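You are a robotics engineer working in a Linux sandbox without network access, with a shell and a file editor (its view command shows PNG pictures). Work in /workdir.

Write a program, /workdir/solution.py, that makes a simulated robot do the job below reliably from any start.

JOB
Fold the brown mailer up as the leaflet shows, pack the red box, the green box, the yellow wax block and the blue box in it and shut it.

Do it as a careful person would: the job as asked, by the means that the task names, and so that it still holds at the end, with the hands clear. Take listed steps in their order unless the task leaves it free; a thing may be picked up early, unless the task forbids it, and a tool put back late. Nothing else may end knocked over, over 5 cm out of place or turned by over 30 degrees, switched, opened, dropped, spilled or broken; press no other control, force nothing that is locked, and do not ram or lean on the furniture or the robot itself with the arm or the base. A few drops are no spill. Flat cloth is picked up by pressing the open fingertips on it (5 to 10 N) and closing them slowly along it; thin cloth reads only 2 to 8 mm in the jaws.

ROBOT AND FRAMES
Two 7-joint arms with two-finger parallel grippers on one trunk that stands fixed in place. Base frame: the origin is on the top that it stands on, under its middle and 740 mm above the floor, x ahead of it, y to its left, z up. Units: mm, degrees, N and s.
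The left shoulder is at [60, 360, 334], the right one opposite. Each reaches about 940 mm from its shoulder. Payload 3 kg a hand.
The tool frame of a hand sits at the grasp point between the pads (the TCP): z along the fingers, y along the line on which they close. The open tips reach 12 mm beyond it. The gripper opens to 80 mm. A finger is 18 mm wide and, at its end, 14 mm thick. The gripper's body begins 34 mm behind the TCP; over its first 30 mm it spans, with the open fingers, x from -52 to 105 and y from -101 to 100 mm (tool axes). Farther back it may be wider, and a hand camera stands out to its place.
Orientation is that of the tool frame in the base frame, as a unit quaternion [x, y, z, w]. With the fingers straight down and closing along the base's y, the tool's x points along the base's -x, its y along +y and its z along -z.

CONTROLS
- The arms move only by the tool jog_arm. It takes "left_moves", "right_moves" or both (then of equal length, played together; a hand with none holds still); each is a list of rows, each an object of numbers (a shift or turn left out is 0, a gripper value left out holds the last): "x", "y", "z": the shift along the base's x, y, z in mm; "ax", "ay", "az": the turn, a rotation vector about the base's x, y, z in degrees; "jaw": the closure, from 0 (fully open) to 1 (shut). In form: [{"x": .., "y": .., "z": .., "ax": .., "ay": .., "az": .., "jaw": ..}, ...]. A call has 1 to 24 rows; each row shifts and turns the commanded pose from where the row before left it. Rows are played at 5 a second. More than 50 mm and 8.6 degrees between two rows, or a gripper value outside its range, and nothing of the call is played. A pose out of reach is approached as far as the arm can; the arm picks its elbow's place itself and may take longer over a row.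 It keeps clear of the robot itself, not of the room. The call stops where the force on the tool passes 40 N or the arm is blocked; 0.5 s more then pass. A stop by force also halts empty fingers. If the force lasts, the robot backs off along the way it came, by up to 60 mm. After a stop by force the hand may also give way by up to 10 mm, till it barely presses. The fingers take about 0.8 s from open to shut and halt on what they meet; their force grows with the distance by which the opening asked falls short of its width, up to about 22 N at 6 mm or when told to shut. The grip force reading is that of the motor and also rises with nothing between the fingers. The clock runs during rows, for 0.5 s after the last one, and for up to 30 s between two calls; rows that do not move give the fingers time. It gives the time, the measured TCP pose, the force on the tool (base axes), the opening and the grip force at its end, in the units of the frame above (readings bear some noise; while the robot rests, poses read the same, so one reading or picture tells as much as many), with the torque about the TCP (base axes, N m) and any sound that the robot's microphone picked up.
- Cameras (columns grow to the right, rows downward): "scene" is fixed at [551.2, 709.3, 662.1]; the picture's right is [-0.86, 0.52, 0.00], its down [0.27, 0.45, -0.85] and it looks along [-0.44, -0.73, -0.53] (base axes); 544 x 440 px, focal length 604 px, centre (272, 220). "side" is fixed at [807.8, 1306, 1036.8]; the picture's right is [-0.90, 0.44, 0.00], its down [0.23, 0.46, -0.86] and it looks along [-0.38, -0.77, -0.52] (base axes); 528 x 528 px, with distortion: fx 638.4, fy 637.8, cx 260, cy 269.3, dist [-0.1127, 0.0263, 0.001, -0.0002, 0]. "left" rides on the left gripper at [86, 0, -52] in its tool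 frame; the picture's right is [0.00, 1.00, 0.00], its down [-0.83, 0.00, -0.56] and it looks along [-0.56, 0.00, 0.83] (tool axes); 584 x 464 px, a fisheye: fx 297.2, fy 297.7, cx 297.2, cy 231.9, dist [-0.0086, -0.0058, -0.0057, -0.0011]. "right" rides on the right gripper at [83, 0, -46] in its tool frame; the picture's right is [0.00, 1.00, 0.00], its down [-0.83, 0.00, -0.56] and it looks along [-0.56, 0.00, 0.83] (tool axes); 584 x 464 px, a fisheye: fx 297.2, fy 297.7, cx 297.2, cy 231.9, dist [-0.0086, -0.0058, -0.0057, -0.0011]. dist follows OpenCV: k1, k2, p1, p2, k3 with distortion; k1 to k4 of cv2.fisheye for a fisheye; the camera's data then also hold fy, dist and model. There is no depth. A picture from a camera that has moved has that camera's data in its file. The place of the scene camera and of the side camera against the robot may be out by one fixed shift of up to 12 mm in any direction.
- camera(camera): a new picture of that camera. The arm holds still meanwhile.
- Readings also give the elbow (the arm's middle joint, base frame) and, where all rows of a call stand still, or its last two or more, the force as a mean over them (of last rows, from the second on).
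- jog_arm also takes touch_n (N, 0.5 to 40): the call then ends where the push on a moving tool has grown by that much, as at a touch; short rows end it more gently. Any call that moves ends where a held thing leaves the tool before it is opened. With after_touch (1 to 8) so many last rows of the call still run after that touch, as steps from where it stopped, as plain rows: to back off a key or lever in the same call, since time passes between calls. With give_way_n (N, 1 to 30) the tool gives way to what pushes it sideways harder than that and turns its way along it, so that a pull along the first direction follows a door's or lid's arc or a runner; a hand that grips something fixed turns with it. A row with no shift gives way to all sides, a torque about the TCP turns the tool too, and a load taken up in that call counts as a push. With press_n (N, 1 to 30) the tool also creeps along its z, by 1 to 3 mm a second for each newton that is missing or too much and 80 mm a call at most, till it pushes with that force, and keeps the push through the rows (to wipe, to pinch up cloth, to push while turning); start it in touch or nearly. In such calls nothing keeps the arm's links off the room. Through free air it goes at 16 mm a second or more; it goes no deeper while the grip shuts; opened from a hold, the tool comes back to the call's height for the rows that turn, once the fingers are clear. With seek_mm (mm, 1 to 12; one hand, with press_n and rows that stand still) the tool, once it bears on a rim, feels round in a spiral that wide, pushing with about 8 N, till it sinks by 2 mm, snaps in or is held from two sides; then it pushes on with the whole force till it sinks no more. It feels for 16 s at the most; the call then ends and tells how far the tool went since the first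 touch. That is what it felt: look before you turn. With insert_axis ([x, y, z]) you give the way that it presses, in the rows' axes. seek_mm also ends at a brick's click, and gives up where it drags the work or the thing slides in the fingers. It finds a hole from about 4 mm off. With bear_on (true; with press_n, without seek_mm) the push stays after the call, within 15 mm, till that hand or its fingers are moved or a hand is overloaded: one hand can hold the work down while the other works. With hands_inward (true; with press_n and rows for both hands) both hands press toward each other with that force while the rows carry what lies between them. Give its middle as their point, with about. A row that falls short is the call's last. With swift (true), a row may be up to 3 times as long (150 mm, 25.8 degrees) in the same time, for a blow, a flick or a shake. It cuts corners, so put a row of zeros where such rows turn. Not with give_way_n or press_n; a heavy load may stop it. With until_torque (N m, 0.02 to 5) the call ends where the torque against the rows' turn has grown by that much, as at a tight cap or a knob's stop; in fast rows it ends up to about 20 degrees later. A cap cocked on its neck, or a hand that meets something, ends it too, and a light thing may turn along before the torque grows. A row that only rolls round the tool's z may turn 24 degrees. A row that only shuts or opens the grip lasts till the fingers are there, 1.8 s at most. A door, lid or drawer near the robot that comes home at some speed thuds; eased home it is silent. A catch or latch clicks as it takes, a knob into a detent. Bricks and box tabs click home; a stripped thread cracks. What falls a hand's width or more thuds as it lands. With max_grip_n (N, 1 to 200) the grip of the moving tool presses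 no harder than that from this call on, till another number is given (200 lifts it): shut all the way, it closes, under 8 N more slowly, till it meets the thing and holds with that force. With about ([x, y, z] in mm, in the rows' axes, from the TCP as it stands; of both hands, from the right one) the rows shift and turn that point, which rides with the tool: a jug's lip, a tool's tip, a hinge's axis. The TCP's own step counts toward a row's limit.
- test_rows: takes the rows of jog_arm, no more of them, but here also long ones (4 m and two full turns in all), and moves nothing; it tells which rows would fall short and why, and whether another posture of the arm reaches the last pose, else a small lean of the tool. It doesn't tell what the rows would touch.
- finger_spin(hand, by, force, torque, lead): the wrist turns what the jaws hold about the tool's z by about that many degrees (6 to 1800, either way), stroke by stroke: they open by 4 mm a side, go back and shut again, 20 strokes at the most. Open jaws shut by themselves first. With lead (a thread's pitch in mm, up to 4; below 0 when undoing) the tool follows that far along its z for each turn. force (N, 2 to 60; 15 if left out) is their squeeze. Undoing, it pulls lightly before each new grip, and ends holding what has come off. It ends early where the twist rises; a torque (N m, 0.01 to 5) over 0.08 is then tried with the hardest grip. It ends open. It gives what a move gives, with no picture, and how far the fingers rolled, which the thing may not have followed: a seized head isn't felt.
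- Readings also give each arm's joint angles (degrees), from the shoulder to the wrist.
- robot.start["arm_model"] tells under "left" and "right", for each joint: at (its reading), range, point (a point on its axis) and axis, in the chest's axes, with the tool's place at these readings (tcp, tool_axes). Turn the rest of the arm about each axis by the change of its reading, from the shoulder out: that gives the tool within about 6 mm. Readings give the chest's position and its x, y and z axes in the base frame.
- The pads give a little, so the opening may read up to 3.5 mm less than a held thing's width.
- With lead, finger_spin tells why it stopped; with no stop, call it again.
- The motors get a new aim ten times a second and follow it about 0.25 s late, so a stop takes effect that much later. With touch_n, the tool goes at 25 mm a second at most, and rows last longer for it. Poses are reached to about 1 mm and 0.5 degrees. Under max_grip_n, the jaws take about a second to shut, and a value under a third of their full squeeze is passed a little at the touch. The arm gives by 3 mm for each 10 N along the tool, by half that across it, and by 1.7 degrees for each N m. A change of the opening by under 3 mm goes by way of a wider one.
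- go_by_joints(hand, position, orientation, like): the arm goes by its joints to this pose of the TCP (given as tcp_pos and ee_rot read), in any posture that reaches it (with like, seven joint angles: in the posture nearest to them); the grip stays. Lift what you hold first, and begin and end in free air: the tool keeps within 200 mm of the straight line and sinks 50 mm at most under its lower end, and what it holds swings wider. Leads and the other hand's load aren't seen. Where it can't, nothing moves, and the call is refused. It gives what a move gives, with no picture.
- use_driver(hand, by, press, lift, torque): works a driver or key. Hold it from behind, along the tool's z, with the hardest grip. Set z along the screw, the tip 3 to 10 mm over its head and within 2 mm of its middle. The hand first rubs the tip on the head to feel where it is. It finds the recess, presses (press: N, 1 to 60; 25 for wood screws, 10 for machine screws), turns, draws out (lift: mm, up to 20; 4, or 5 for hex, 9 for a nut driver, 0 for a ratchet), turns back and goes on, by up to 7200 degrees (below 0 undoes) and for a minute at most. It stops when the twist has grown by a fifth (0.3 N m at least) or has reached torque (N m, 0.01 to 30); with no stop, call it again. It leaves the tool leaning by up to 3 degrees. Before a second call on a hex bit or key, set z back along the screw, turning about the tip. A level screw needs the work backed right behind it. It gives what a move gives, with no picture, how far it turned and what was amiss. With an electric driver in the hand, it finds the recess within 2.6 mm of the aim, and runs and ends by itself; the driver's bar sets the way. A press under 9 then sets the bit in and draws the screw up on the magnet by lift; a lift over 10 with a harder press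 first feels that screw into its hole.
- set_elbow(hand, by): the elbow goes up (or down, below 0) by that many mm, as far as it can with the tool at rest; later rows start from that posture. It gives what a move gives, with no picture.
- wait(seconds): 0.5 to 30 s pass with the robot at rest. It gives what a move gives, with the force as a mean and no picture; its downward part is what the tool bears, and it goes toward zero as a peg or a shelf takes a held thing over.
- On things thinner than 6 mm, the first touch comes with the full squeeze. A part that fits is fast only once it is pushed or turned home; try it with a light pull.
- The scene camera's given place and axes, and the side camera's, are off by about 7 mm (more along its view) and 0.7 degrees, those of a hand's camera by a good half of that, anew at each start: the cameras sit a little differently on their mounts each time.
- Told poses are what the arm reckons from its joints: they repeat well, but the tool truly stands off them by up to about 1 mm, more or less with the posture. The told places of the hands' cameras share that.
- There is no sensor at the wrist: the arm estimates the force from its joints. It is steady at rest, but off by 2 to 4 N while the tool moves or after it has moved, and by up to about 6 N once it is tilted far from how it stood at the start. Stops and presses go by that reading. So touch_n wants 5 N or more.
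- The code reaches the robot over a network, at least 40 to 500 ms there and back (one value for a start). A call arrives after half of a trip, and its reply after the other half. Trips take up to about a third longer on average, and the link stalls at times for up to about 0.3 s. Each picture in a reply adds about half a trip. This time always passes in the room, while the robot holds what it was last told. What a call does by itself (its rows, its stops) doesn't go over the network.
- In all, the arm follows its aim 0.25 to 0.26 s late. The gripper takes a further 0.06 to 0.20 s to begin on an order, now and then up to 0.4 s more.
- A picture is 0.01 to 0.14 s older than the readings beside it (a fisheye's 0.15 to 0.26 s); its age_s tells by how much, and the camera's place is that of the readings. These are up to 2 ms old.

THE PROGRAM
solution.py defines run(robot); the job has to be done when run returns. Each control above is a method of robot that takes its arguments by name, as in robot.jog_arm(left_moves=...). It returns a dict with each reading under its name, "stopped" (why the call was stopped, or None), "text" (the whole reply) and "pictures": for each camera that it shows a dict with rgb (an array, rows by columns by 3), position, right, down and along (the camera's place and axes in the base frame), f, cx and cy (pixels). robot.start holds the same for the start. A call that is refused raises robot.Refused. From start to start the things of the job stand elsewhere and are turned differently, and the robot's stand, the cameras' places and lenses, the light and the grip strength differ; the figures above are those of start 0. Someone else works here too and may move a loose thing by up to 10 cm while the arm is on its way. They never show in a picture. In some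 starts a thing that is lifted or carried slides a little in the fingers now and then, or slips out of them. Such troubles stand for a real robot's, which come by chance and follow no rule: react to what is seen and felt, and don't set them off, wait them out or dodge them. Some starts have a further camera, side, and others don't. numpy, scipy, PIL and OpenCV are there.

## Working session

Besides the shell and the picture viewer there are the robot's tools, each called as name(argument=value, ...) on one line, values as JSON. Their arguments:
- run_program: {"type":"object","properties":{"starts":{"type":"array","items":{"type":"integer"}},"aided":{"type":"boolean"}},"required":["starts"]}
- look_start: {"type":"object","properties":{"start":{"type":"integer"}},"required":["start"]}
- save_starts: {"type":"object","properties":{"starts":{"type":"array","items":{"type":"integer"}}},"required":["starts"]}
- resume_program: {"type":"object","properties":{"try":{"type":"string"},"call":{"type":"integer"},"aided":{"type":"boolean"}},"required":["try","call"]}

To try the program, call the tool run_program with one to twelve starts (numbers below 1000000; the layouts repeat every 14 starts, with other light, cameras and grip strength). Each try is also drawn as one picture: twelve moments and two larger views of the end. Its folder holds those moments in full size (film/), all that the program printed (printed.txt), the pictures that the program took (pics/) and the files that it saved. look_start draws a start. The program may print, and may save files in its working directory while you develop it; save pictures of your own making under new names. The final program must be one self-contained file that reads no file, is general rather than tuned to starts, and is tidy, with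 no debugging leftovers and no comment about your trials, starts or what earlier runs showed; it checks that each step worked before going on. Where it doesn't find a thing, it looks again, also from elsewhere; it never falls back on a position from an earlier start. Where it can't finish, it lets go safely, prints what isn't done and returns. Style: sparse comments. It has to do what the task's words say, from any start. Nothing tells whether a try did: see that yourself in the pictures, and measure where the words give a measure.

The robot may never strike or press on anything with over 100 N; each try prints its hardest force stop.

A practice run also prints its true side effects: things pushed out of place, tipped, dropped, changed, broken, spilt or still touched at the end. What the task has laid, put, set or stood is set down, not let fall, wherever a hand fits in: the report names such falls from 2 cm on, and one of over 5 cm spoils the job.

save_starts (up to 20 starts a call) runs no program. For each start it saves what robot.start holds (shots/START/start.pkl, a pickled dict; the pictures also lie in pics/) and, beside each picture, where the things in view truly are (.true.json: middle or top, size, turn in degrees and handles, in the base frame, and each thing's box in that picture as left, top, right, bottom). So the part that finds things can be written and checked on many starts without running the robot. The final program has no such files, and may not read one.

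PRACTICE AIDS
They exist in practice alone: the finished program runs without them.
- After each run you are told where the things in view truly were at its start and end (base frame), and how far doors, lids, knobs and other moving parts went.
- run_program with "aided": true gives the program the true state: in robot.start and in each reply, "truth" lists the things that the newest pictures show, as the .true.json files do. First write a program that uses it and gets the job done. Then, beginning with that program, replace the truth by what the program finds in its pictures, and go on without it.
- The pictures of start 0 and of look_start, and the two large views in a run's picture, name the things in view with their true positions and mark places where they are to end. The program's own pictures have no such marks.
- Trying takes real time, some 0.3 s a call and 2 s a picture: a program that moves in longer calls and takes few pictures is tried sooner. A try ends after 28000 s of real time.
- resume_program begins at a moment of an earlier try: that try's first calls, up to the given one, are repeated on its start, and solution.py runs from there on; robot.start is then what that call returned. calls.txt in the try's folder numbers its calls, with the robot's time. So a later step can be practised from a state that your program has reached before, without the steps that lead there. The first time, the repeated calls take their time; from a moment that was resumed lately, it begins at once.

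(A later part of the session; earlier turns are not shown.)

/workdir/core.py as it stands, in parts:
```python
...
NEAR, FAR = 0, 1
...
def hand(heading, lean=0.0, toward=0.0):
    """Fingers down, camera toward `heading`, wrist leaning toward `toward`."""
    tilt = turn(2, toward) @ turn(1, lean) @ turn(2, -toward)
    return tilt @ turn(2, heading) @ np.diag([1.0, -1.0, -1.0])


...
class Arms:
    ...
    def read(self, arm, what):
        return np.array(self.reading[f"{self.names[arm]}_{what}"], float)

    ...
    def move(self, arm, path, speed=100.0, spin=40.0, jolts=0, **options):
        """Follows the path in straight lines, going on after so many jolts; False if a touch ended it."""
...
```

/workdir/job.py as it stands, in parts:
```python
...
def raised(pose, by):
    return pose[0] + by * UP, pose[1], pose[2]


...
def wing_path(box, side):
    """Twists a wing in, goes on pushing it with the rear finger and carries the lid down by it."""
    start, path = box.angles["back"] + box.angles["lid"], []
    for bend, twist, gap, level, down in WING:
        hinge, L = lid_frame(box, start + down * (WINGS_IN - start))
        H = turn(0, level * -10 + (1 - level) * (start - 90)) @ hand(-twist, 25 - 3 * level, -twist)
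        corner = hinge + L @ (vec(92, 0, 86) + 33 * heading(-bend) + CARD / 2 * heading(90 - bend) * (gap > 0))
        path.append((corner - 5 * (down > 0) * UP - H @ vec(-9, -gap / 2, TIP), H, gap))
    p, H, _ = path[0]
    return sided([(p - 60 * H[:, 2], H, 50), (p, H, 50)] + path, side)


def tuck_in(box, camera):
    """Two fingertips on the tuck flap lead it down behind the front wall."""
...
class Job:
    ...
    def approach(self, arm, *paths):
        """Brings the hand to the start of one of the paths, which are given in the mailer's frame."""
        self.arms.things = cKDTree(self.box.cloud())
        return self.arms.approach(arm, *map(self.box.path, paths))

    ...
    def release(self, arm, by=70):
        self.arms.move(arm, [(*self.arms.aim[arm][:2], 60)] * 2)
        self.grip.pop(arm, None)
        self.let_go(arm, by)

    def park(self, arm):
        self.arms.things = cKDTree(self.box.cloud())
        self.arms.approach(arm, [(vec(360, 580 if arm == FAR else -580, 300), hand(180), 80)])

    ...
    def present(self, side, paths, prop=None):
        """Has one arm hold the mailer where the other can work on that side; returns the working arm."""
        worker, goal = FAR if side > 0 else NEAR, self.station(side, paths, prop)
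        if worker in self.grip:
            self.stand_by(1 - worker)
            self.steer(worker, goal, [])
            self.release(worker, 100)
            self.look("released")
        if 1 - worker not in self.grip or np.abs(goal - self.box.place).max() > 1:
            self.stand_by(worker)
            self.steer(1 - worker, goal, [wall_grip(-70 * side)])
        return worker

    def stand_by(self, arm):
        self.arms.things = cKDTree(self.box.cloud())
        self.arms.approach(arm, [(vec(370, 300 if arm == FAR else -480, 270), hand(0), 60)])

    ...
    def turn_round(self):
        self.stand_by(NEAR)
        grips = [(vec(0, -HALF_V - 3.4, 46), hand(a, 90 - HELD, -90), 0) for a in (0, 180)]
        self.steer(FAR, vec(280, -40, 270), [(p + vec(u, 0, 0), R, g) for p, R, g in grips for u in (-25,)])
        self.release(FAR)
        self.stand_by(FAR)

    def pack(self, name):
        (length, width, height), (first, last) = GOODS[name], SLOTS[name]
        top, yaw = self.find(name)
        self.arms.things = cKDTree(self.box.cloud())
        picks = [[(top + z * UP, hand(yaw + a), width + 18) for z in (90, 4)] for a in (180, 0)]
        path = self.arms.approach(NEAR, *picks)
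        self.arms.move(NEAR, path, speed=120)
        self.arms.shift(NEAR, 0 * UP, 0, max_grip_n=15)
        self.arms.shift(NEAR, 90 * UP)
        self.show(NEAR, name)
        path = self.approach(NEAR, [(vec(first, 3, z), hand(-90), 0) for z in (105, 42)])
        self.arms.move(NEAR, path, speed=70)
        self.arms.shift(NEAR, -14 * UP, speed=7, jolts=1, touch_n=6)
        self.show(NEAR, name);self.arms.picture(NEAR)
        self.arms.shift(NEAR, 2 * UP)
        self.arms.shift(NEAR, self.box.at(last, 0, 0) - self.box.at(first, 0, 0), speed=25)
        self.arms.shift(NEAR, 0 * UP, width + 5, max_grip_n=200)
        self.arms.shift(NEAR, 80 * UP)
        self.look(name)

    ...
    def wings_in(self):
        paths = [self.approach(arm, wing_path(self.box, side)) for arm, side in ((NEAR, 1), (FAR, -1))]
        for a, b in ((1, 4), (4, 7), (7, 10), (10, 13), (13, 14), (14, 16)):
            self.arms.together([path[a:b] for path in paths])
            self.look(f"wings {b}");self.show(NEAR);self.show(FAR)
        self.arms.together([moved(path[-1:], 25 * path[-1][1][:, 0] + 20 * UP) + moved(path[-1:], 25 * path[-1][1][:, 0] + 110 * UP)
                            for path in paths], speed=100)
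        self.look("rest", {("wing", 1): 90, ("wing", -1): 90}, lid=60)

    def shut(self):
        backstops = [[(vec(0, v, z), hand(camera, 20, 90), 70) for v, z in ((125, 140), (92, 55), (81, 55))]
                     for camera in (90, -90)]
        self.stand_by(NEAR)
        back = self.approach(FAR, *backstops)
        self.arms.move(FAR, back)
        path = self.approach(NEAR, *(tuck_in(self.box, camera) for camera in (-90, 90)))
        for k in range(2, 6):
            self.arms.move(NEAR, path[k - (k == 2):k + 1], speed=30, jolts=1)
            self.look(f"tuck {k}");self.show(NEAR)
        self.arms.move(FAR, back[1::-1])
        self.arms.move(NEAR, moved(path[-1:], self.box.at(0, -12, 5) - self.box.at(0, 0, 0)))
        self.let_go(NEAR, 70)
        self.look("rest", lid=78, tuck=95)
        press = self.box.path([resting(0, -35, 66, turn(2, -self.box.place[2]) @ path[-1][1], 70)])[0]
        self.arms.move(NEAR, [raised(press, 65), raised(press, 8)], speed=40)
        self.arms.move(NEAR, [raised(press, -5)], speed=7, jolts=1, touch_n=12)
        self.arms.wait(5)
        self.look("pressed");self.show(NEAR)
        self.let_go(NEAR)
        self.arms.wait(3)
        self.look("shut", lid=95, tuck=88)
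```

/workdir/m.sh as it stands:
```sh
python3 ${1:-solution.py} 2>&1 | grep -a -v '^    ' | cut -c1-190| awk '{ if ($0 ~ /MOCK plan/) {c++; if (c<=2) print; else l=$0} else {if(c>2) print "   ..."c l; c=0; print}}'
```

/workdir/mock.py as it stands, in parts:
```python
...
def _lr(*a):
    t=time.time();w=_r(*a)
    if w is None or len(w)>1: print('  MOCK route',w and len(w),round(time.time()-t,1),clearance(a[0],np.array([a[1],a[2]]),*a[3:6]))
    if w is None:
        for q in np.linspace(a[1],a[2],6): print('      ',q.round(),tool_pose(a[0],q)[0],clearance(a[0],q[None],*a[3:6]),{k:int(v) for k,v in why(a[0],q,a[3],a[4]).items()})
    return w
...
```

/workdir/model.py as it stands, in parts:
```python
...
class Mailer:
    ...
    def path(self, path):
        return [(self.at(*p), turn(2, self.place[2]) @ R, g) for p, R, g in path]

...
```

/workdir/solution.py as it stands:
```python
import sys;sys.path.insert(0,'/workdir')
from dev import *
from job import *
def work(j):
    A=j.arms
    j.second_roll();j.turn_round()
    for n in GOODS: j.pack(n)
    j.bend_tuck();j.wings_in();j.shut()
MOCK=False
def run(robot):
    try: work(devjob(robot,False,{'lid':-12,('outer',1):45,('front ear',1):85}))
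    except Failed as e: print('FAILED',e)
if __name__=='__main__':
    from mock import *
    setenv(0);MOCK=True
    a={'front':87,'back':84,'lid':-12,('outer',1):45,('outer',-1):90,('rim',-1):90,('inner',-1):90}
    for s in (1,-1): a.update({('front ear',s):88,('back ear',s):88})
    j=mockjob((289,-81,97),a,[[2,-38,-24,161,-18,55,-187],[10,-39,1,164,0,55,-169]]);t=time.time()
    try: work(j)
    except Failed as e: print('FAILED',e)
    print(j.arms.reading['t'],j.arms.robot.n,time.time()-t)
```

```bash
cd /workdir && python3 - <<'E'
s=open('job.py').read()
s=s.replace("for z in (90, 4)] for a in (180, 0)]","for z in (90, 24)] for a in (180, 0)]").replace("self.arms.move(NEAR, path, speed=120)","self.arms.move(NEAR, [raised(path[1], -20)], speed=120)")
s=s.replace("        self.release(FAR)\n        self.stand_by(FAR)","        self.release(FAR)\n        self.park(FAR)")
open('job.py','w').write(s)
E
export OMP_NUM_THREADS=1; python3 solution.py 2>&1 | cut -c1-190 | tail -n +15
```

```text
  MOCK plan F [360. 580. 300.] room 30 [-40 -29   3 153   2  57 -38] [-40 -29   3 153   2  57 -38] 2 {}
  MOCK route 2 0.0 [35. 35.]
  MOCK plan N [ 97. 179.  56.] room 5 [ 87  18  -1 129   1  32  -3] [ 87  27  -1 128   1  25  -4] 4 {'trunk': (11, 0), 'other': (13, 0), 'leaf': (16, 3)}
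  MOCK plan N [ 97. 179.  56.] room -23 [  85   18    1  129    0   32 -183] [  85   27    1  128   -1   25 -182] 4 {'trunk': (-23, 3), 'other': (7, 0), 'leaf': (16, 3)}
  MOCK route 2 0.0 [91.9  4.9]
  MOCK tight 35 N 5 45 [ 97. 179. 122.] [ 87.  18.  -1. 129.   1.  32.  -3.]
  MOCK tight 36 N -4 45 [ 97. 179.  36.] [ 87.  30.  -1. 128.   1.  22.  -4.]
  MOCK tight 37 N -4 46 [ 97. 179.  36.] [ 87.  30.  -1. 128.   1.  22.  -4.]
  MOCK tight 38 N 5 45 [ 97. 179. 126.] [ 87.  18.  -1. 129.   1.  33.  -3.]
#38 red box N t 85.8 [-219. -183.  126.] err [-0. -0.  0.] F [0. 0. 0.] q [ 87  18  -1 129   1  33  -3] gap 2.0
  MOCK plan N [283.   3.  42.] room 30 [ 62   7  -3 151   1  22  58] [ 61  18  -2 150   3  12  56] 4 {}
#41 red box N t 92.6 [-42.8   2.9  35. ] err [0. 0. 0.] F [0. 0. 0.] q [ 61  20  -2 149   3  11  56] gap 2.0
  MOCK plan N [ 29. 179.  56.] room 7 [ 36  33  57 127 -43  42  33] [ 43  40  47 125 -52  37  39] 4 {'trunk': (7, 3), 'leaf': (16, 3)}
  MOCK plan N [ 29. 179.  56.] room -27 [  82   18   11  129   -6   33 -171] [  84   27    9  128   -9   25 -169] 4 {'trunk': (-27, 0), 'other': (4, 0), 'leaf': (16, 3)}
  MOCK route 2 0.0 [44.6  8.4]
  MOCK tight 49 N -4 48 [ 29. 179.  36.] [ 45.  43.  44. 124. -54.  36.  40.]
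  MOCK tight 50 N -4 50 [ 29. 179.  36.] [ 45.  43.  44. 124. -54.  36.  40.]
#51 green box N t 109.4 [-219. -251.  126.] err [ 0. -0.  0.] F [0. 0. 0.] q [ 36  33  57 127 -42  42  33] gap 2.0
  MOCK plan N [283. -39.  42.] room 30 [ 57   3  -2 158   0  20  55] [ 57  16  -1 156   2   9  54] 4 {}
  MOCK route 3 0.0 [ 8.6 40.6]
#56 green box N t 122.2 [-0.8  2.8 35. ] err [0. 0. 0.] F [0. 0. 0.] q [ 57  17  -1 156   2   7  54] gap 2.0
  MOCK plan N [229. 177.  54.] room 14 [ 70  21   2 125  -2  34 -15] [ 70  30   2 123  -2  27 -15] 4 {'leaf': (14, 3)}
  MOCK plan N [229. 177.  54.] room 14 [  73   21    0  125    0   34 -197] [  73   30    0  123    0   27 -197] 4 {'leaf': (14, 3)}
  MOCK tight 63 N -6 50 [229. 177.  34.] [ 71.  33.   2. 123.  -2.  25. -15.]
  MOCK tight 64 N -6 51 [229. 177.  34.] [ 71.  33.   2. 123.  -2.  25. -15.]
#65 yellow wax block N t 136.8 [-217.  -51.  124.] err [-0. -0.  0.] F [0. 0. 0.] q [ 70  21   2 125  -2  35 -15] gap 2.0
  MOCK plan N [283. -54.  42.] room 30 [ 53   1   1 160   0  19  54] [ 53  15   0 158  -1   7  54] 4 {}
#68 yellow wax block N t 143.6 [14.2  2.8 35. ] err [0. 0. 0.] F [0. 0. 0.] q [ 54  16   0 158  -1   6  54] gap 2.0
  MOCK plan N [164. 178.  54.] room 14 [ 78  19   1 128   0  33 -10] [ 78  28   1 127  -1  25  -9] 4 {'leaf': (14, 3)}
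  MOCK plan N [164. 178.  54.] room 14 [  75   19    4  128   -3   33 -188] [  75   28    3  127   -4   25 -187] 4 {'trunk': (18, 3), 'leaf': (14, 3)}
  MOCK tight 75 N -6 46 [164. 178.  34.] [ 78.  31.   1. 126.  -1.  23.  -9.]
  MOCK tight 76 N -6 48 [164. 178.  34.] [ 78.  31.   1. 126.  -1.  23.  -9.]
#77 blue box N t 157.2 [-218. -116.  124.] err [-0. -0.  0.] F [0. 0. 0.] q [ 78  19   1 128   0  33 -10] gap 2.0
  MOCK plan N [283. -87.  42.] room 30 [ 52  -2  -1 165   0  18  51] [ 52  13  -1 162   2   5  50] 4 {}
#80 blue box N t 164.0 [47.2  2.8 34.9] err [0. 0. 0.] F [0. 0. 0.] q [ 52  14   0 162   1   4  50] gap 2.0
  MOCK plan N [364. -40. 276.] room 30 [ 45   0  -8 125  12  70 -58] [ 46 -17   2 149 -13  41 -33] 19 {}
  MOCK route 2 0.0 [44.6 36.3]
#89  N t 184.0 [  0.   71.1 217.2] err [-0. -0. -0.] F [0. 0. 0.] q [ 33 -13  19 157 -73  28  27] gap 2.0
  MOCK plan N [281. -40. 142.] room 30 [ 50 -12  -2 144  11  57 -49] [ 44  -6  12 161 -23  20 -13] 8 {}
  MOCK route 2 0.0 [36.9 15.2]
#95  N t 206.0 [  0.    0.5 141.8] err [ 0. -0.  0.] F [0. 0. 0.] q [ 44  -6  12 161 -23  20 -13] gap 2.0
  MOCK plan N [ 239. -142.   87.] room 9 [ -25  -15   39  152   44   61 -103] [   0   -9   54  171   88   28 -119] 25 {'slack': (1, 23)}
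  MOCK route 2 0.0 [10.1 41. ]
  MOCK plan F [239.  62.  87.] room 30 [ 21  -8   4 149  41  51 -90] [  47    2   15  161   87   18 -111] 25 {}
#102  N t 222.8 [138.5  98.  153.1] err [-0.8 -0.3  0.5] F [0. 0. 0.] q [ -23   -7   43  155   48   50 -104] gap 2.0
#102  F t 222.8 [-139.    98.3  152.7] err [-0.6  0.7  0. ] F [0. 0. 0.] q [ 24  -1   7 150  48  43 -94] gap 2.0
#103  N t 225.2 [115.4  59.9 165.5] err [-0.8 -0.3  0.4] F [0. 0. 0.] q [-15 -31  60 166  65  36 -40] gap 2.0
#103  F t 225.2 [-115.9   60.2  165. ] err [-0.6  0.8 -0. ] F [0. 0. 0.] q [ 23 -10  26 162  32  18  -8] gap 2.0
#104  N t 227.4 [102.5  43.7 168.1] err [-0.8 -0.8  0.4] F [0. 0. 0.] q [  -9  -23   45  164   61   46 -103] gap 45.0
#104  F t 227.4 [-102.5   44.   167.6] err [-0.6  0.8 -0. ] F [0. 0. 0.] q [ 35  -9  11 158  51  31 -87] gap 45.0
#105  N t 229.0 [103.4  -2.2 147.8] err [-0.3 -1.7  0.5] F [0. 0. 0.] q [  -2  -26   46  170   71   45 -105] gap 45.0
#105  F t 229.0 [-103.6   -2.1  147.3] err [-0.2  1.8 -0. ] F [0. 0. 0.] q [ 39 -10  14 163  60  26 -90] gap 45.0
#106  N t 229.8 [103.9 -20.6 131.6] err [-0.3 -2.2  0.7] F [0. 0. 0.] q [   0  -25   49  172   76   41 -107] gap 45.0
#106  F t 229.8 [-104.1  -20.6  131. ] err [-0.2  2.4  0.1] F [0. 0. 0.] q [ 42  -8  15 164  67  23 -94] gap 45.0
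  MOCK tight 108 N 59 1 [ 256.  -143.9  126.5] [   1.  -24.   49.  173.   77.   40. -108.]
  MOCK tight 108 N 57 1 [ 252.5 -144.   121.4] [   1.  -22.   50.  173.   79.   39. -109.]
  MOCK tight 108 N 56 1 [ 249.1 -144.2  116.3] [   1.  -21.   51.  173.   81.   38. -110.]
  MOCK tight 108 N 55 1 [ 245.6 -144.3  111.2] [   1.  -20.   51.  173.   82.   36. -111.]
  MOCK tight 108 N 55 1 [ 243.6 -144.4  105.4] [   1.  -17.   52.  173.   84.   35. -113.]
  MOCK tight 108 N 56 1 [ 241.5 -144.5   99.6] [   0.  -15.   53.  173.   85.   33. -115.]
#107  N t 231.4 [104.8 -42.9  88.2] err [-1.5 -3.1  1.4] F [0. 0. 0.] q [   0  -11   54  172   89   29 -118] gap 45.0
#107  F t 231.4 [-105.2  -42.1   87.1] err [-0.7  3.5  0.2] F [0. 0. 0.] q [  45    2   17  162   86   18 -109] gap 45.0
  MOCK tight 109 N 49 0 [ 236.3 -156.4   93.6] [  -0.  -15.   53.  174.   87.   33. -117.]
  MOCK unreachable 109 N [ 235.5 -168.    99. ] [   0.  -19.   51.  174.   85.   36. -116.]
  MOCK unreachable 109 N [ 245.1 -153.3  125.1] [   2.  -27.   49.  174.   81.   42. -111.]
  MOCK unreachable 109 N [ 251.6 -142.1  150.3] [   4.  -33.   47.  174.   78.   47. -107.]
  MOCK unreachable 109 N [ 255.  -135.8  172.9] [   5.  -39.   45.  174.   74.   51. -103.]
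  MOCK tight 109 N 56 0 [ 256.4 -133.1  193.1] [   5.  -43.   42.  174.   70.   55. -100.]
  MOCK tight 109 N 60 0 [ 256.4 -133.1  211.1] [  6. -47.  40. 174.  67.  59. -97.]
  MOCK plan N [ 370. -480.  270.] room 30 [   2  -38  -24  161  -18   55 -187] [   2  -38  -24  161  -18   55 -187] 2 {}
  MOCK plan F [361. -40.  55.] room 30 [  48   20   -3  120   19   55 -147] [  50   27    0  126   23   43 -149] 6 {}
  MOCK plan N [215. -40.  75.] room 30 [ 35 -25  39 167   4  28  69] [-49 -12 116 165 -27   5  94] 8 {}
  MOCK route None 1.5 [91.9 35.2]
       [   2.  -38.  -24.  161.  -18.   55. -187.] [ 370. -480.  270.] [91.9] {'trunk': 245, 'self': 122, 'other': 234, 'leaf': 92, 'slack': 13}
       [   9.  -35.  -12.  162.  -13.   50. -136.] [ 400.7 -380.2  267.6] [113.7] {'trunk': 245, 'self': 120, 'other': 192, 'leaf': 114, 'slack': 12}
       [ 15. -32.   1. 164.  -9.  44. -85.] [ 397.9 -274.8  255.8] [103.7] {'trunk': 203, 'self': 119, 'other': 112, 'leaf': 118, 'slack': 10}
       [ 22. -30.  14. 165.  -5.  39. -33.] [ 361.2 -175.9  236.3] [12.6] {'trunk': 216, 'self': 118, 'other': 13, 'leaf': 120, 'slack': 9}
       [ 29. -27.  27. 166.  -0.  33.  18.] [294.8 -94.7 211.3] [-53.8] {'trunk': 142, 'self': 107, 'other': -54, 'leaf': 110, 'slack': 8}
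       [ 35. -25.  39. 167.   4.  28.  69.] [206.  -40.  183.3] [35.2] {'trunk': 65, 'self': 93, 'other': 35, 'leaf': 98, 'slack': 7}
  MOCK route None 3.0 [91.9 35.2]
       [   2.  -38.  -24.  161.  -18.   55. -187.] [ 370. -480.  270.] [91.9] {'trunk': 245, 'self': 122, 'other': 234, 'leaf': 92, 'slack': 13}
       [   9.  -35.  -12.  162.  -13.   50. -136.] [ 400.7 -380.2  267.6] [113.7] {'trunk': 245, 'self': 120, 'other': 192, 'leaf': 114, 'slack': 12}
       [ 15. -32.   1. 164.  -9.  44. -85.] [ 397.9 -274.8  255.8] [103.7] {'trunk': 203, 'self': 119, 'other': 112, 'leaf': 118, 'slack': 10}
       [ 22. -30.  14. 165.  -5.  39. -33.] [ 361.2 -175.9  236.3] [12.6] {'trunk': 216, 'self': 118, 'other': 13, 'leaf': 120, 'slack': 9}
       [ 29. -27.  27. 166.  -0.  33.  18.] [294.8 -94.7 211.3] [-53.8] {'trunk': 142, 'self': 107, 'other': -54, 'leaf': 110, 'slack': 8}
       [ 35. -25.  39. 167.   4.  28.  69.] [206.  -40.  183.3] [35.2] {'trunk': 65, 'self': 93, 'other': 35, 'leaf': 98, 'slack': 7}
  MOCK route None 4.5 [91.9 35.2]
       [   2.  -38.  -24.  161.  -18.   55. -187.] [ 370. -480.  270.] [91.9] {'trunk': 245, 'self': 122, 'other': 234, 'leaf': 92, 'slack': 13}
       [   9.  -35.  -12.  162.  -13.   50. -136.] [ 400.7 -380.2  267.6] [113.7] {'trunk': 245, 'self': 120, 'other': 192, 'leaf': 114, 'slack': 12}
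       [ 15. -32.   1. 164.  -9.  44. -85.] [ 397.9 -274.8  255.8] [103.7] {'trunk': 203, 'self': 119, 'other': 112, 'leaf': 118, 'slack': 10}
       [ 22. -30.  14. 165.  -5.  39. -33.] [ 361.2 -175.9  236.3] [12.6] {'trunk': 216, 'self': 118, 'other': 13, 'leaf': 120, 'slack': 9}
       [ 29. -27.  27. 166.  -0.  33.  18.] [294.8 -94.7 211.3] [-53.8] {'trunk': 142, 'self': 107, 'other': -54, 'leaf': 110, 'slack': 8}
       [ 35. -25.  39. 167.   4.  28.  69.] [206.  -40.  183.3] [35.2] {'trunk': 65, 'self': 93, 'other': 35, 'leaf': 98, 'slack': 7}
  MOCK route None 1.4 [91.9 35.2]
       [   2.  -38.  -24.  161.  -18.   55. -187.] [ 370. -480.  270.] [91.9] {'trunk': 245, 'self': 122, 'other': 234, 'leaf': 92, 'slack': 13}
       [   8.  -35.  -10.  162.  -12.   50. -137.] [ 400.9 -378.2  270.5] [111.9] {'trunk': 246, 'self': 121, 'other': 193, 'leaf': 112, 'slack': 12}
       [ 14. -33.   4. 163.  -6.  45. -87.] [ 397.4 -271.6  259.9] [101.1] {'trunk': 205, 'self': 121, 'other': 109, 'leaf': 117, 'slack': 11}
       [ 19. -31.  18. 165.  -1.  39. -36.] [ 360.  -172.7  240. ] [10.1] {'trunk': 208, 'self': 120, 'other': 10, 'leaf': 111, 'slack': 9}
       [ 25. -29.  32. 166.   5.  34.  14.] [293.5 -92.7 213.6] [-53.1] {'trunk': 137, 'self': 110, 'other': -53, 'leaf': 97, 'slack': 8}
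       [ 31. -26.  45. 167.  11.  28.  64.] [206.  -40.  183.3] [35.2] {'trunk': 56, 'self': 91, 'other': 35, 'leaf': 83, 'slack': 7}
  MOCK route None 2.9 [91.9 35.2]
       [   2.  -38.  -24.  161.  -18.   55. -187.] [ 370. -480.  270.] [91.9] {'trunk': 245, 'self': 122, 'other': 234, 'leaf': 92, 'slack': 13}
       [   8.  -35.  -10.  162.  -12.   50. -137.] [ 400.9 -378.2  270.5] [111.9] {'trunk': 246, 'self': 121, 'other': 193, 'leaf': 112, 'slack': 12}
       [ 14. -33.   4. 163.  -6.  45. -87.] [ 397.4 -271.6  259.9] [101.1] {'trunk': 205, 'self': 121, 'other': 109, 'leaf': 117, 'slack': 11}
       [ 19. -31.  18. 165.  -1.  39. -36.] [ 360.  -172.7  240. ] [10.1] {'trunk': 208, 'self': 120, 'other': 10, 'leaf': 111, 'slack': 9}
       [ 25. -29.  32. 166.   5.  34.  14.] [293.5 -92.7 213.6] [-53.1] {'trunk': 137, 'self': 110, 'other': -53, 'leaf': 97, 'slack': 8}
       [ 31. -26.  45. 167.  11.  28.  64.] [206.  -40.  183.3] [35.2] {'trunk': 56, 'self': 91, 'other': 35, 'leaf': 83, 'slack': 7}
  MOCK route None 4.3 [91.9 35.2]
       [   2.  -38.  -24.  161.  -18.   55. -187.] [ 370. -480.  270.] [91.9] {'trunk': 245, 'self': 122, 'other': 234, 'leaf': 92, 'slack': 13}
       [   8.  -35.  -10.  162.  -12.   50. -137.] [ 400.9 -378.2  270.5] [111.9] {'trunk': 246, 'self': 121, 'other': 193, 'leaf': 112, 'slack': 12}
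       [ 14. -33.   4. 163.  -6.  45. -87.] [ 397.4 -271.6  259.9] [101.1] {'trunk': 205, 'self': 121, 'other': 109, 'leaf': 117, 'slack': 11}
       [ 19. -31.  18. 165.  -1.  39. -36.] [ 360.  -172.7  240. ] [10.1] {'trunk': 208, 'self': 120, 'other': 10, 'leaf': 111, 'slack': 9}
       [ 25. -29.  32. 166.   5.  34.  14.] [293.5 -92.7 213.6] [-53.1] {'trunk': 137, 'self': 110, 'other': -53, 'leaf': 97, 'slack': 8}
       [ 31. -26.  45. 167.  11.  28.  64.] [206.  -40.  183.3] [35.2] {'trunk': 56, 'self': 91, 'other': 35, 'leaf': 83, 'slack': 7}
  MOCK route None 1.1 [91.9 35.2]
       [   2.  -38.  -24.  161.  -18.   55. -187.] [ 370. -480.  270.] [91.9] {'trunk': 245, 'self': 122, 'other': 234, 'leaf': 92, 'slack': 13}
       [   7.  -36.   -9.  162.  -10.   50. -138.] [ 401.1 -375.4  274.8] [109.2] {'trunk': 248, 'self': 122, 'other': 193, 'leaf': 109, 'slack': 12}
       [ 11. -34.   7. 163.  -3.  45. -89.] [ 396.6 -266.9  266.2] [97.6] {'trunk': 208, 'self': 123, 'other': 106, 'leaf': 111, 'slack': 11}
       [ 16. -33.  22. 164.   5.  40. -40.] [ 358.2 -167.9  246. ] [6.6] {'trunk': 199, 'self': 124, 'other': 7, 'leaf': 99, 'slack': 10}
       [ 21. -31.  38. 166.  12.  35.   9.] [291.6 -89.6 217.3] [-52.8] {'trunk': 125, 'self': 109, 'other': -53, 'leaf': 80, 'slack': 8}
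       [ 25. -29.  53. 167.  20.  29.  58.] [206.  -40.  183.3] [35.2] {'trunk': 45, 'self': 85, 'other': 35, 'leaf': 62, 'slack': 7}
  MOCK route None 2.3 [91.9 35.2]
       [   2.  -38.  -24.  161.  -18.   55. -187.] [ 370. -480.  270.] [91.9] {'trunk': 245, 'self': 122, 'other': 234, 'leaf': 92, 'slack': 13}
       [   7.  -36.   -9.  162.  -10.   50. -138.] [ 401.1 -375.4  274.8] [109.2] {'trunk': 248, 'self': 122, 'other': 193, 'leaf': 109, 'slack': 12}
       [ 11. -34.   7. 163.  -3.  45. -89.] [ 396.6 -266.9  266.2] [97.6] {'trunk': 208, 'self': 123, 'other': 106, 'leaf': 111, 'slack': 11}
       [ 16. -33.  22. 164.   5.  40. -40.] [ 358.2 -167.9  246. ] [6.6] {'trunk': 199, 'self': 124, 'other': 7, 'leaf': 99, 'slack': 10}
       [ 21. -31.  38. 166.  12.  35.   9.] [291.6 -89.6 217.3] [-52.8] {'trunk': 125, 'self': 109, 'other': -53, 'leaf': 80, 'slack': 8}
       [ 25. -29.  53. 167.  20.  29.  58.] [206.  -40.  183.3] [35.2] {'trunk': 45, 'self': 85, 'other': 35, 'leaf': 62, 'slack': 7}
  MOCK route None 3.4 [91.9 35.2]
       [   2.  -38.  -24.  161.  -18.   55. -187.] [ 370. -480.  270.] [91.9] {'trunk': 245, 'self': 122, 'other': 234, 'leaf': 92, 'slack': 13}
       [   7.  -36.   -9.  162.  -10.   50. -138.] [ 401.1 -375.4  274.8] [109.2] {'trunk': 248, 'self': 122, 'other': 193, 'leaf': 109, 'slack': 12}
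       [ 11. -34.   7. 163.  -3.  45. -89.] [ 396.6 -266.9  266.2] [97.6] {'trunk': 208, 'self': 123, 'other': 106, 'leaf': 111, 'slack': 11}
       [ 16. -33.  22. 164.   5.  40. -40.] [ 358.2 -167.9  246. ] [6.6] {'trunk': 199, 'self': 124, 'other': 7, 'leaf': 99, 'slack': 10}
       [ 21. -31.  38. 166.  12.  35.   9.] [291.6 -89.6 217.3] [-52.8] {'trunk': 125, 'self': 109, 'other': -53, 'leaf': 80, 'slack': 8}
       [ 25. -29.  53. 167.  20.  29.  58.] [206.  -40.  183.3] [35.2] {'trunk': 45, 'self': 85, 'other': 35, 'leaf': 62, 'slack': 7}
FAILED the right arm finds no free way
243.2 113 16.1830952167511
```

```bash
cd /workdir && python3 - <<'E'
s=open('mock.py').read()
a=s.index("    if w is None:\n        for q in");b=s.index("    return w\ncore.route")
s=s[:a]+s[b:]
open('mock.py','w').write(s)
s=open('job.py').read()
s=s.replace("level * -10 +","level * -22 +")
s=s.replace('''        self.stand_by(NEAR)
        back = self.approach(FAR, *backstops)
        self.arms.move(FAR, back)
        path = self.approach(NEAR, *(tuck_in(self.box, camera) for camera in (-90, 90)))
''','''        self.stand_by(FAR)
        path = self.approach(NEAR, *(tuck_in(self.box, camera) for camera in (90, -90)))
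        back = self.approach(FAR, *backstops)
        self.arms.move(FAR, back)
''')
open('job.py','w').write(s)
E
export OMP_NUM_THREADS=1; ./m.sh | tail -n 14
```

```text
#106  N t 229.8 [103.5 -17.9 135.4] err [-0.4 -1.8  0.3] F [0. 0. 0.] q [  1 -17  38 168  60  49 -99] gap 45.0
#106  F t 229.8 [-103.9  -17.8  135. ] err [-0.3  2.2 -0. ] F [0. 0. 0.] q [ 35  -6  14 160  59  38 -88] gap 45.0
#107  N t 231.4 [104.3 -39.6  91.6] err [-1.1 -2.6  0.7] F [0. 0. 0.] q [   2   -7   41  169   68   38 -106] gap 45.0
#107  F t 231.4 [-104.8  -39.    91. ] err [-0.5  3.   0.1] F [0. 0. 0.] q [ 37   2  16 160  70  32 -98] gap 45.0
  MOCK tight 109 N 70 1 [ 236.9 -167.5  120.9] [   2.  -20.   38.  173.   64.   48. -103.]
  MOCK tight 109 N 70 1 [ 236.9 -167.5  138.9] [   2.  -25.   36.  173.   61.   53. -100.]
  MOCK tight 109 N 71 0 [ 236.9 -167.5  156.9] [  3. -30.  35. 174.  59.  58. -97.]
  MOCK tight 109 N 73 1 [ 236.9 -167.5  174.9] [  3. -35.  33. 173.  57.  62. -95.]
  MOCK tight 109 N 67 1 [ 236.9 -167.5  192.9] [  3. -39.  32. 173.  55.  67. -93.]
  MOCK plan F [370. 300. 270.] room 30 [  10  -39    1  164    0   55 -169] [  10  -39    1  164    0   55 -169] 2 {}
  MOCK plan N [215. -40.  75.] room 30 [ 68 -20  -1 166 -27  31 -90] [ 58   6   1 161 -63  14 -60] 8 {}
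   ...4  MOCK plan F [361. -40.  55.] room -13 [ 69  22 -25 120  27  58  27] [ 70  29 -20 125  35  47  23] 6 {'other': (-5, 5)}
FAILED the left arm finds no free way
241.0 112 4.0635740756988525
```

```bash
cd /workdir && python3 - <<'E'
s=open('job.py').read()
a=s.index("    def shut(self)")
t=s[a:].replace("NEAR","@@").replace("FAR","NEAR").replace("@@","FAR").replace("hand(camera, 20, 90)","hand(camera, lean, 90)").replace("for camera in (90, -90)]\n","for lean in (22, 32) for camera in (90, -90)]\n")
s=s[:a]+t
s=s.replace("25 * path[-1][1][:, 0] + 110 * UP)","25 * path[-1][1][:, 0] + vec(40, 0, 110))")
open('job.py','w').write(s)
E
export OMP_NUM_THREADS=1; ./m.sh | tail -n 12
```

```text
#106  F t 229.8 [-103.9  -17.8  135. ] err [-0.3  2.2 -0. ] F [0. 0. 0.] q [ 35  -6  14 160  59  38 -88] gap 45.0
#107  N t 231.4 [104.3 -39.6  91.6] err [-1.1 -2.6  0.7] F [0. 0. 0.] q [   2   -7   41  169   68   38 -106] gap 45.0
#107  F t 231.4 [-104.8  -39.    91. ] err [-0.5  3.   0.1] F [0. 0. 0.] q [ 37   2  16 160  70  32 -98] gap 45.0
  MOCK plan N [ 370. -480.  270.] room 30 [   2  -38  -24  161  -18   55 -187] [   2  -38  -24  161  -18   55 -187] 2 {}
  MOCK plan F [215. -40.  75.] room 30 [ 71  -7   1 153 -25  32 -87] [ 70  13  -3 150 -46  17 -69] 8 {}
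   ...5  MOCK plan N [361. -40.  55.] room 30 [  36   18    1  123   20   66 -156] [  37   25    3  130   24   53 -159] 6 {}
#116  F t 250.2 [ -0.1 -69.4 118.5] err [-0.1  0.1 -0. ] F [0. 0. 0.] q [ 69   4   0 152 -36  23 -77] gap 70.0
#117  F t 251.6 [ -0.1 -59.7 104.4] err [-0.1  0.1 -0. ] F [0. 0. 0.] q [ 69   7  -1 151 -39  20 -76] gap 70.0
#118  F t 253.0 [ -0.2 -62.6  89.8] err [-0.1  0.2 -0. ] F [0. 0. 0.] q [ 69  10  -2 150 -42  19 -73] gap 70.0
#119  F t 254.4 [ -0.2 -64.9  75.1] err [-0.1  0.2 -0. ] F [0. 0. 0.] q [ 70  13  -3 150 -45  17 -69] gap 70.0
#125  F t 269.2 [ -0.6 -35.1  81.2] err [0. 0. 0.] F [0. 0. 0.] q [ 68  13  -4 149 -43  17 -75] gap 70.0
273.8 127 4.819706439971924
```

resume_program(try="053_start0", call=251, aided=true)

```text
start 0: the program ran to its end; ended at 553 s after 42 calls; force stops 0; side effects: mailer front is still touched; order brake is still touched; picture: runs/055_start0/film.png
truly, at the start (base frame, mm): brown mailer middle [142.0, -195.0, 2.0], turned 87.0 degrees; red box middle [97.0, 179.0, 22.0], turned 89.0 degrees; brown mailer inside top [138.0, -195.0, 3.0], turned 87.0 degrees; green box middle [29.0, 179.0, 22.0], turned 89.0 degrees; yellow wax block middle [229.0, 177.0, 21.0], turned 89.0 degrees; blue box middle [164.0, 178.0, 21.0], turned 89.0 degrees
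truly, at the end (base frame, mm): brown mailer middle [379.0, 563.0, 239.0], turned 3.0 degrees; red box middle [96.0, 179.0, 71.0], turned 89.0 degrees; brown mailer inside top [378.0, 564.0, 235.0], turned 3.0 degrees; green box middle [29.0, 179.0, 22.0], turned 89.0 degrees; yellow wax block middle [229.0, 177.0, 21.0], turned 89.0 degrees; blue box middle [164.0, 178.0, 21.0], turned 89.0 degrees; brown mailer front wall middle [388.0, 597.0, 303.0], turned to 85.8 degrees (shut 90.0, open 0.0); brown mailer left front ear middle [285.0, 592.0, 291.0], turned to 89.5 degrees (shut 90.0, open 0.0); order board middle [134.0, 178.0, 6.0], turned 89.0 degrees; brown mailer left inner wall middle [282.0, 591.0, 253.0], turned to 99.6 degrees (shut 90.0, open 0.0); brown mailer left outer wall middle [275.0, 590.0, 254.0], turned to 89.6 degrees (shut 90.0, open 0.0); brown mailer left wall top middle [277.0, 622.0, 253.0], turned to 79.7 degrees (shut 90.0, open 0.0); brown mailer left back ear middle [273.0, 589.0, 216.0], turned to 89.5 degrees (shut 90.0, open 0.0); brown mailer back wall middle [367.0, 591.0, 172.0], turned to 85.1 degrees (shut 90.0, open 0.0); brown mailer right front ear middle [482.0, 602.0, 258.0], turned to 89.5 degrees (shut 90.0, open 0.0); brown mailer right inner wall middle [472.0, 601.0, 222.0], turned to 99.1 degrees (shut 90.0, open 0.0)
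truly, parts that move: brown mailer left wall top turns from 90 (shut) to 0 (open) degrees: 79.5 at the start, 79.5 to 79.7 on the way, 79.7 at the end; brown mailer left inner wall turns from 90 (shut) to 0 (open) degrees: 99.7 at the start, 99.6 to 99.7 on the way, 99.6 at the end; brown mailer left outer wall turns from 90 (shut) to 0 (open) degrees: 89.6 at the start, 89.6 to 90.4 on the way, 89.6 at the end; brown mailer left front ear turns from 90 (shut) to 0 (open) degrees: 89.5 at the start, 89.5 to 90 on the way, 89.5 at the end; brown mailer left back ear turns from 90 (shut) to 0 (open) degrees: 89.5 at the start, 89.5 to 90 on the way, 89.5 at the end; brown mailer left lid wing turns from 90 (shut) to 0 (open) degrees: -1.3 at the start, -1.4 to -1.3 on the way, -1.4 at the end; brown mailer lid turns from 90 (shut) to 0 (open) degrees: -11.6 at the start, -14.2 to -11.6 on the way, -14.2 at the end; brown mailer front wall turns from 90 (shut) to 0 (open) degrees: 86.5 at the start, 85.8 to 86.5 on the way, 85.8 at the end
#1 start [289. -80.  97.]  front=86 back=84 lid=-12 fe-=90 be-=90 outer-=90 rim-=80 inner-=100
#10 up [288. -81.  97.]  fe+=90 be+=90 outer+=90 rim+=44 inner+=12 fe-=90 be-=90 outer-=90 rim-=80 inner-=100
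#10  F t 494.7 [100.8  -3.6 107.9] err [-0.1  0.8  0.1] F [0.6 1.2 3.5] q [ -12   12   63  152   -1   29 -120] gap 47.4
#13 in [286. -78.  98.]  fe+=90 be+=90 outer+=90 rim+=94 inner+=59 fe-=90 be-=90 outer-=90 rim-=80 inner-=100
#13  F t 499.5 [88.9 -7.1 42.9] err [ 0.9 -0.   0.1] F [ 2.  -1.3  1.9] q [  13   26   39  141  -21   37 -104] gap 29.4
#16 rock [288. -89.  98.]  fe+=90 be+=90 outer+=90 rim+=66 inner+=114 fe-=90 be-=90 outer-=90 rim-=80 inner-=100
#16  F t 502.5 [100.6  -6.3  43.8] err [0.4 0.5 1. ] F [-0.6 -1.   6.7] q [   6   25   42  149  -19   20 -108] gap 9.1
  ! 17 jog_arm ['heard: click, click']
#18 rock [288. -88.  97.]  fe+=90 be+=90 outer+=90 rim+=80 inner+=100 fe-=90 be-=90 outer-=90 rim-=80 inner-=100
#18  F t 504.8 [98.9 -5.  43.7] err [ 1.1 -0.2  0.9] F [ 0.5 -1.8  3.7] q [  14   27   38  139  -22   41 -102] gap 13.3
#21 released [288. -89.  98.]  fe+=90 be+=90 outer+=90 rim+=80 inner+=99 fe-=90 be-=90 outer-=90 rim-=80 inner-=100
#29 steered [279. -39. -90.]  front=86 back=85 fe+=90 rim+=80 inner+=99 fe-=90 be-=90 outer-=90 rim-=80 inner-=100
  !refused 36 go_by_joints it found no way there; nothing moved [ 97. 179. 122.] [ 87.  18.  -1. 129.   1.  32.  -3.] [52.6, -42.2, 4.8, 145.3, -19.1, 55.1, -85.0]
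  ! 38 jog_arm ['right hand out of reach, approached as far as the arm can: row 2 (row 2: the arm would meet the other arm; short by 15.0 mm and 2.0 degrees)']
  ! 39 jog_arm ['right hand out of reach, approached as far as the arm can: row 1 (row 1: the arm would meet the other arm; short by 13.0 mm and 2.0 degrees)']
  ! 42 jog_arm ['right hand out of reach, approached as far as the arm can: row 3 (row 3: the arm would meet the other arm; short by 6.0 mm and 0.0 degrees)']
FAILED the right arm fell short
```

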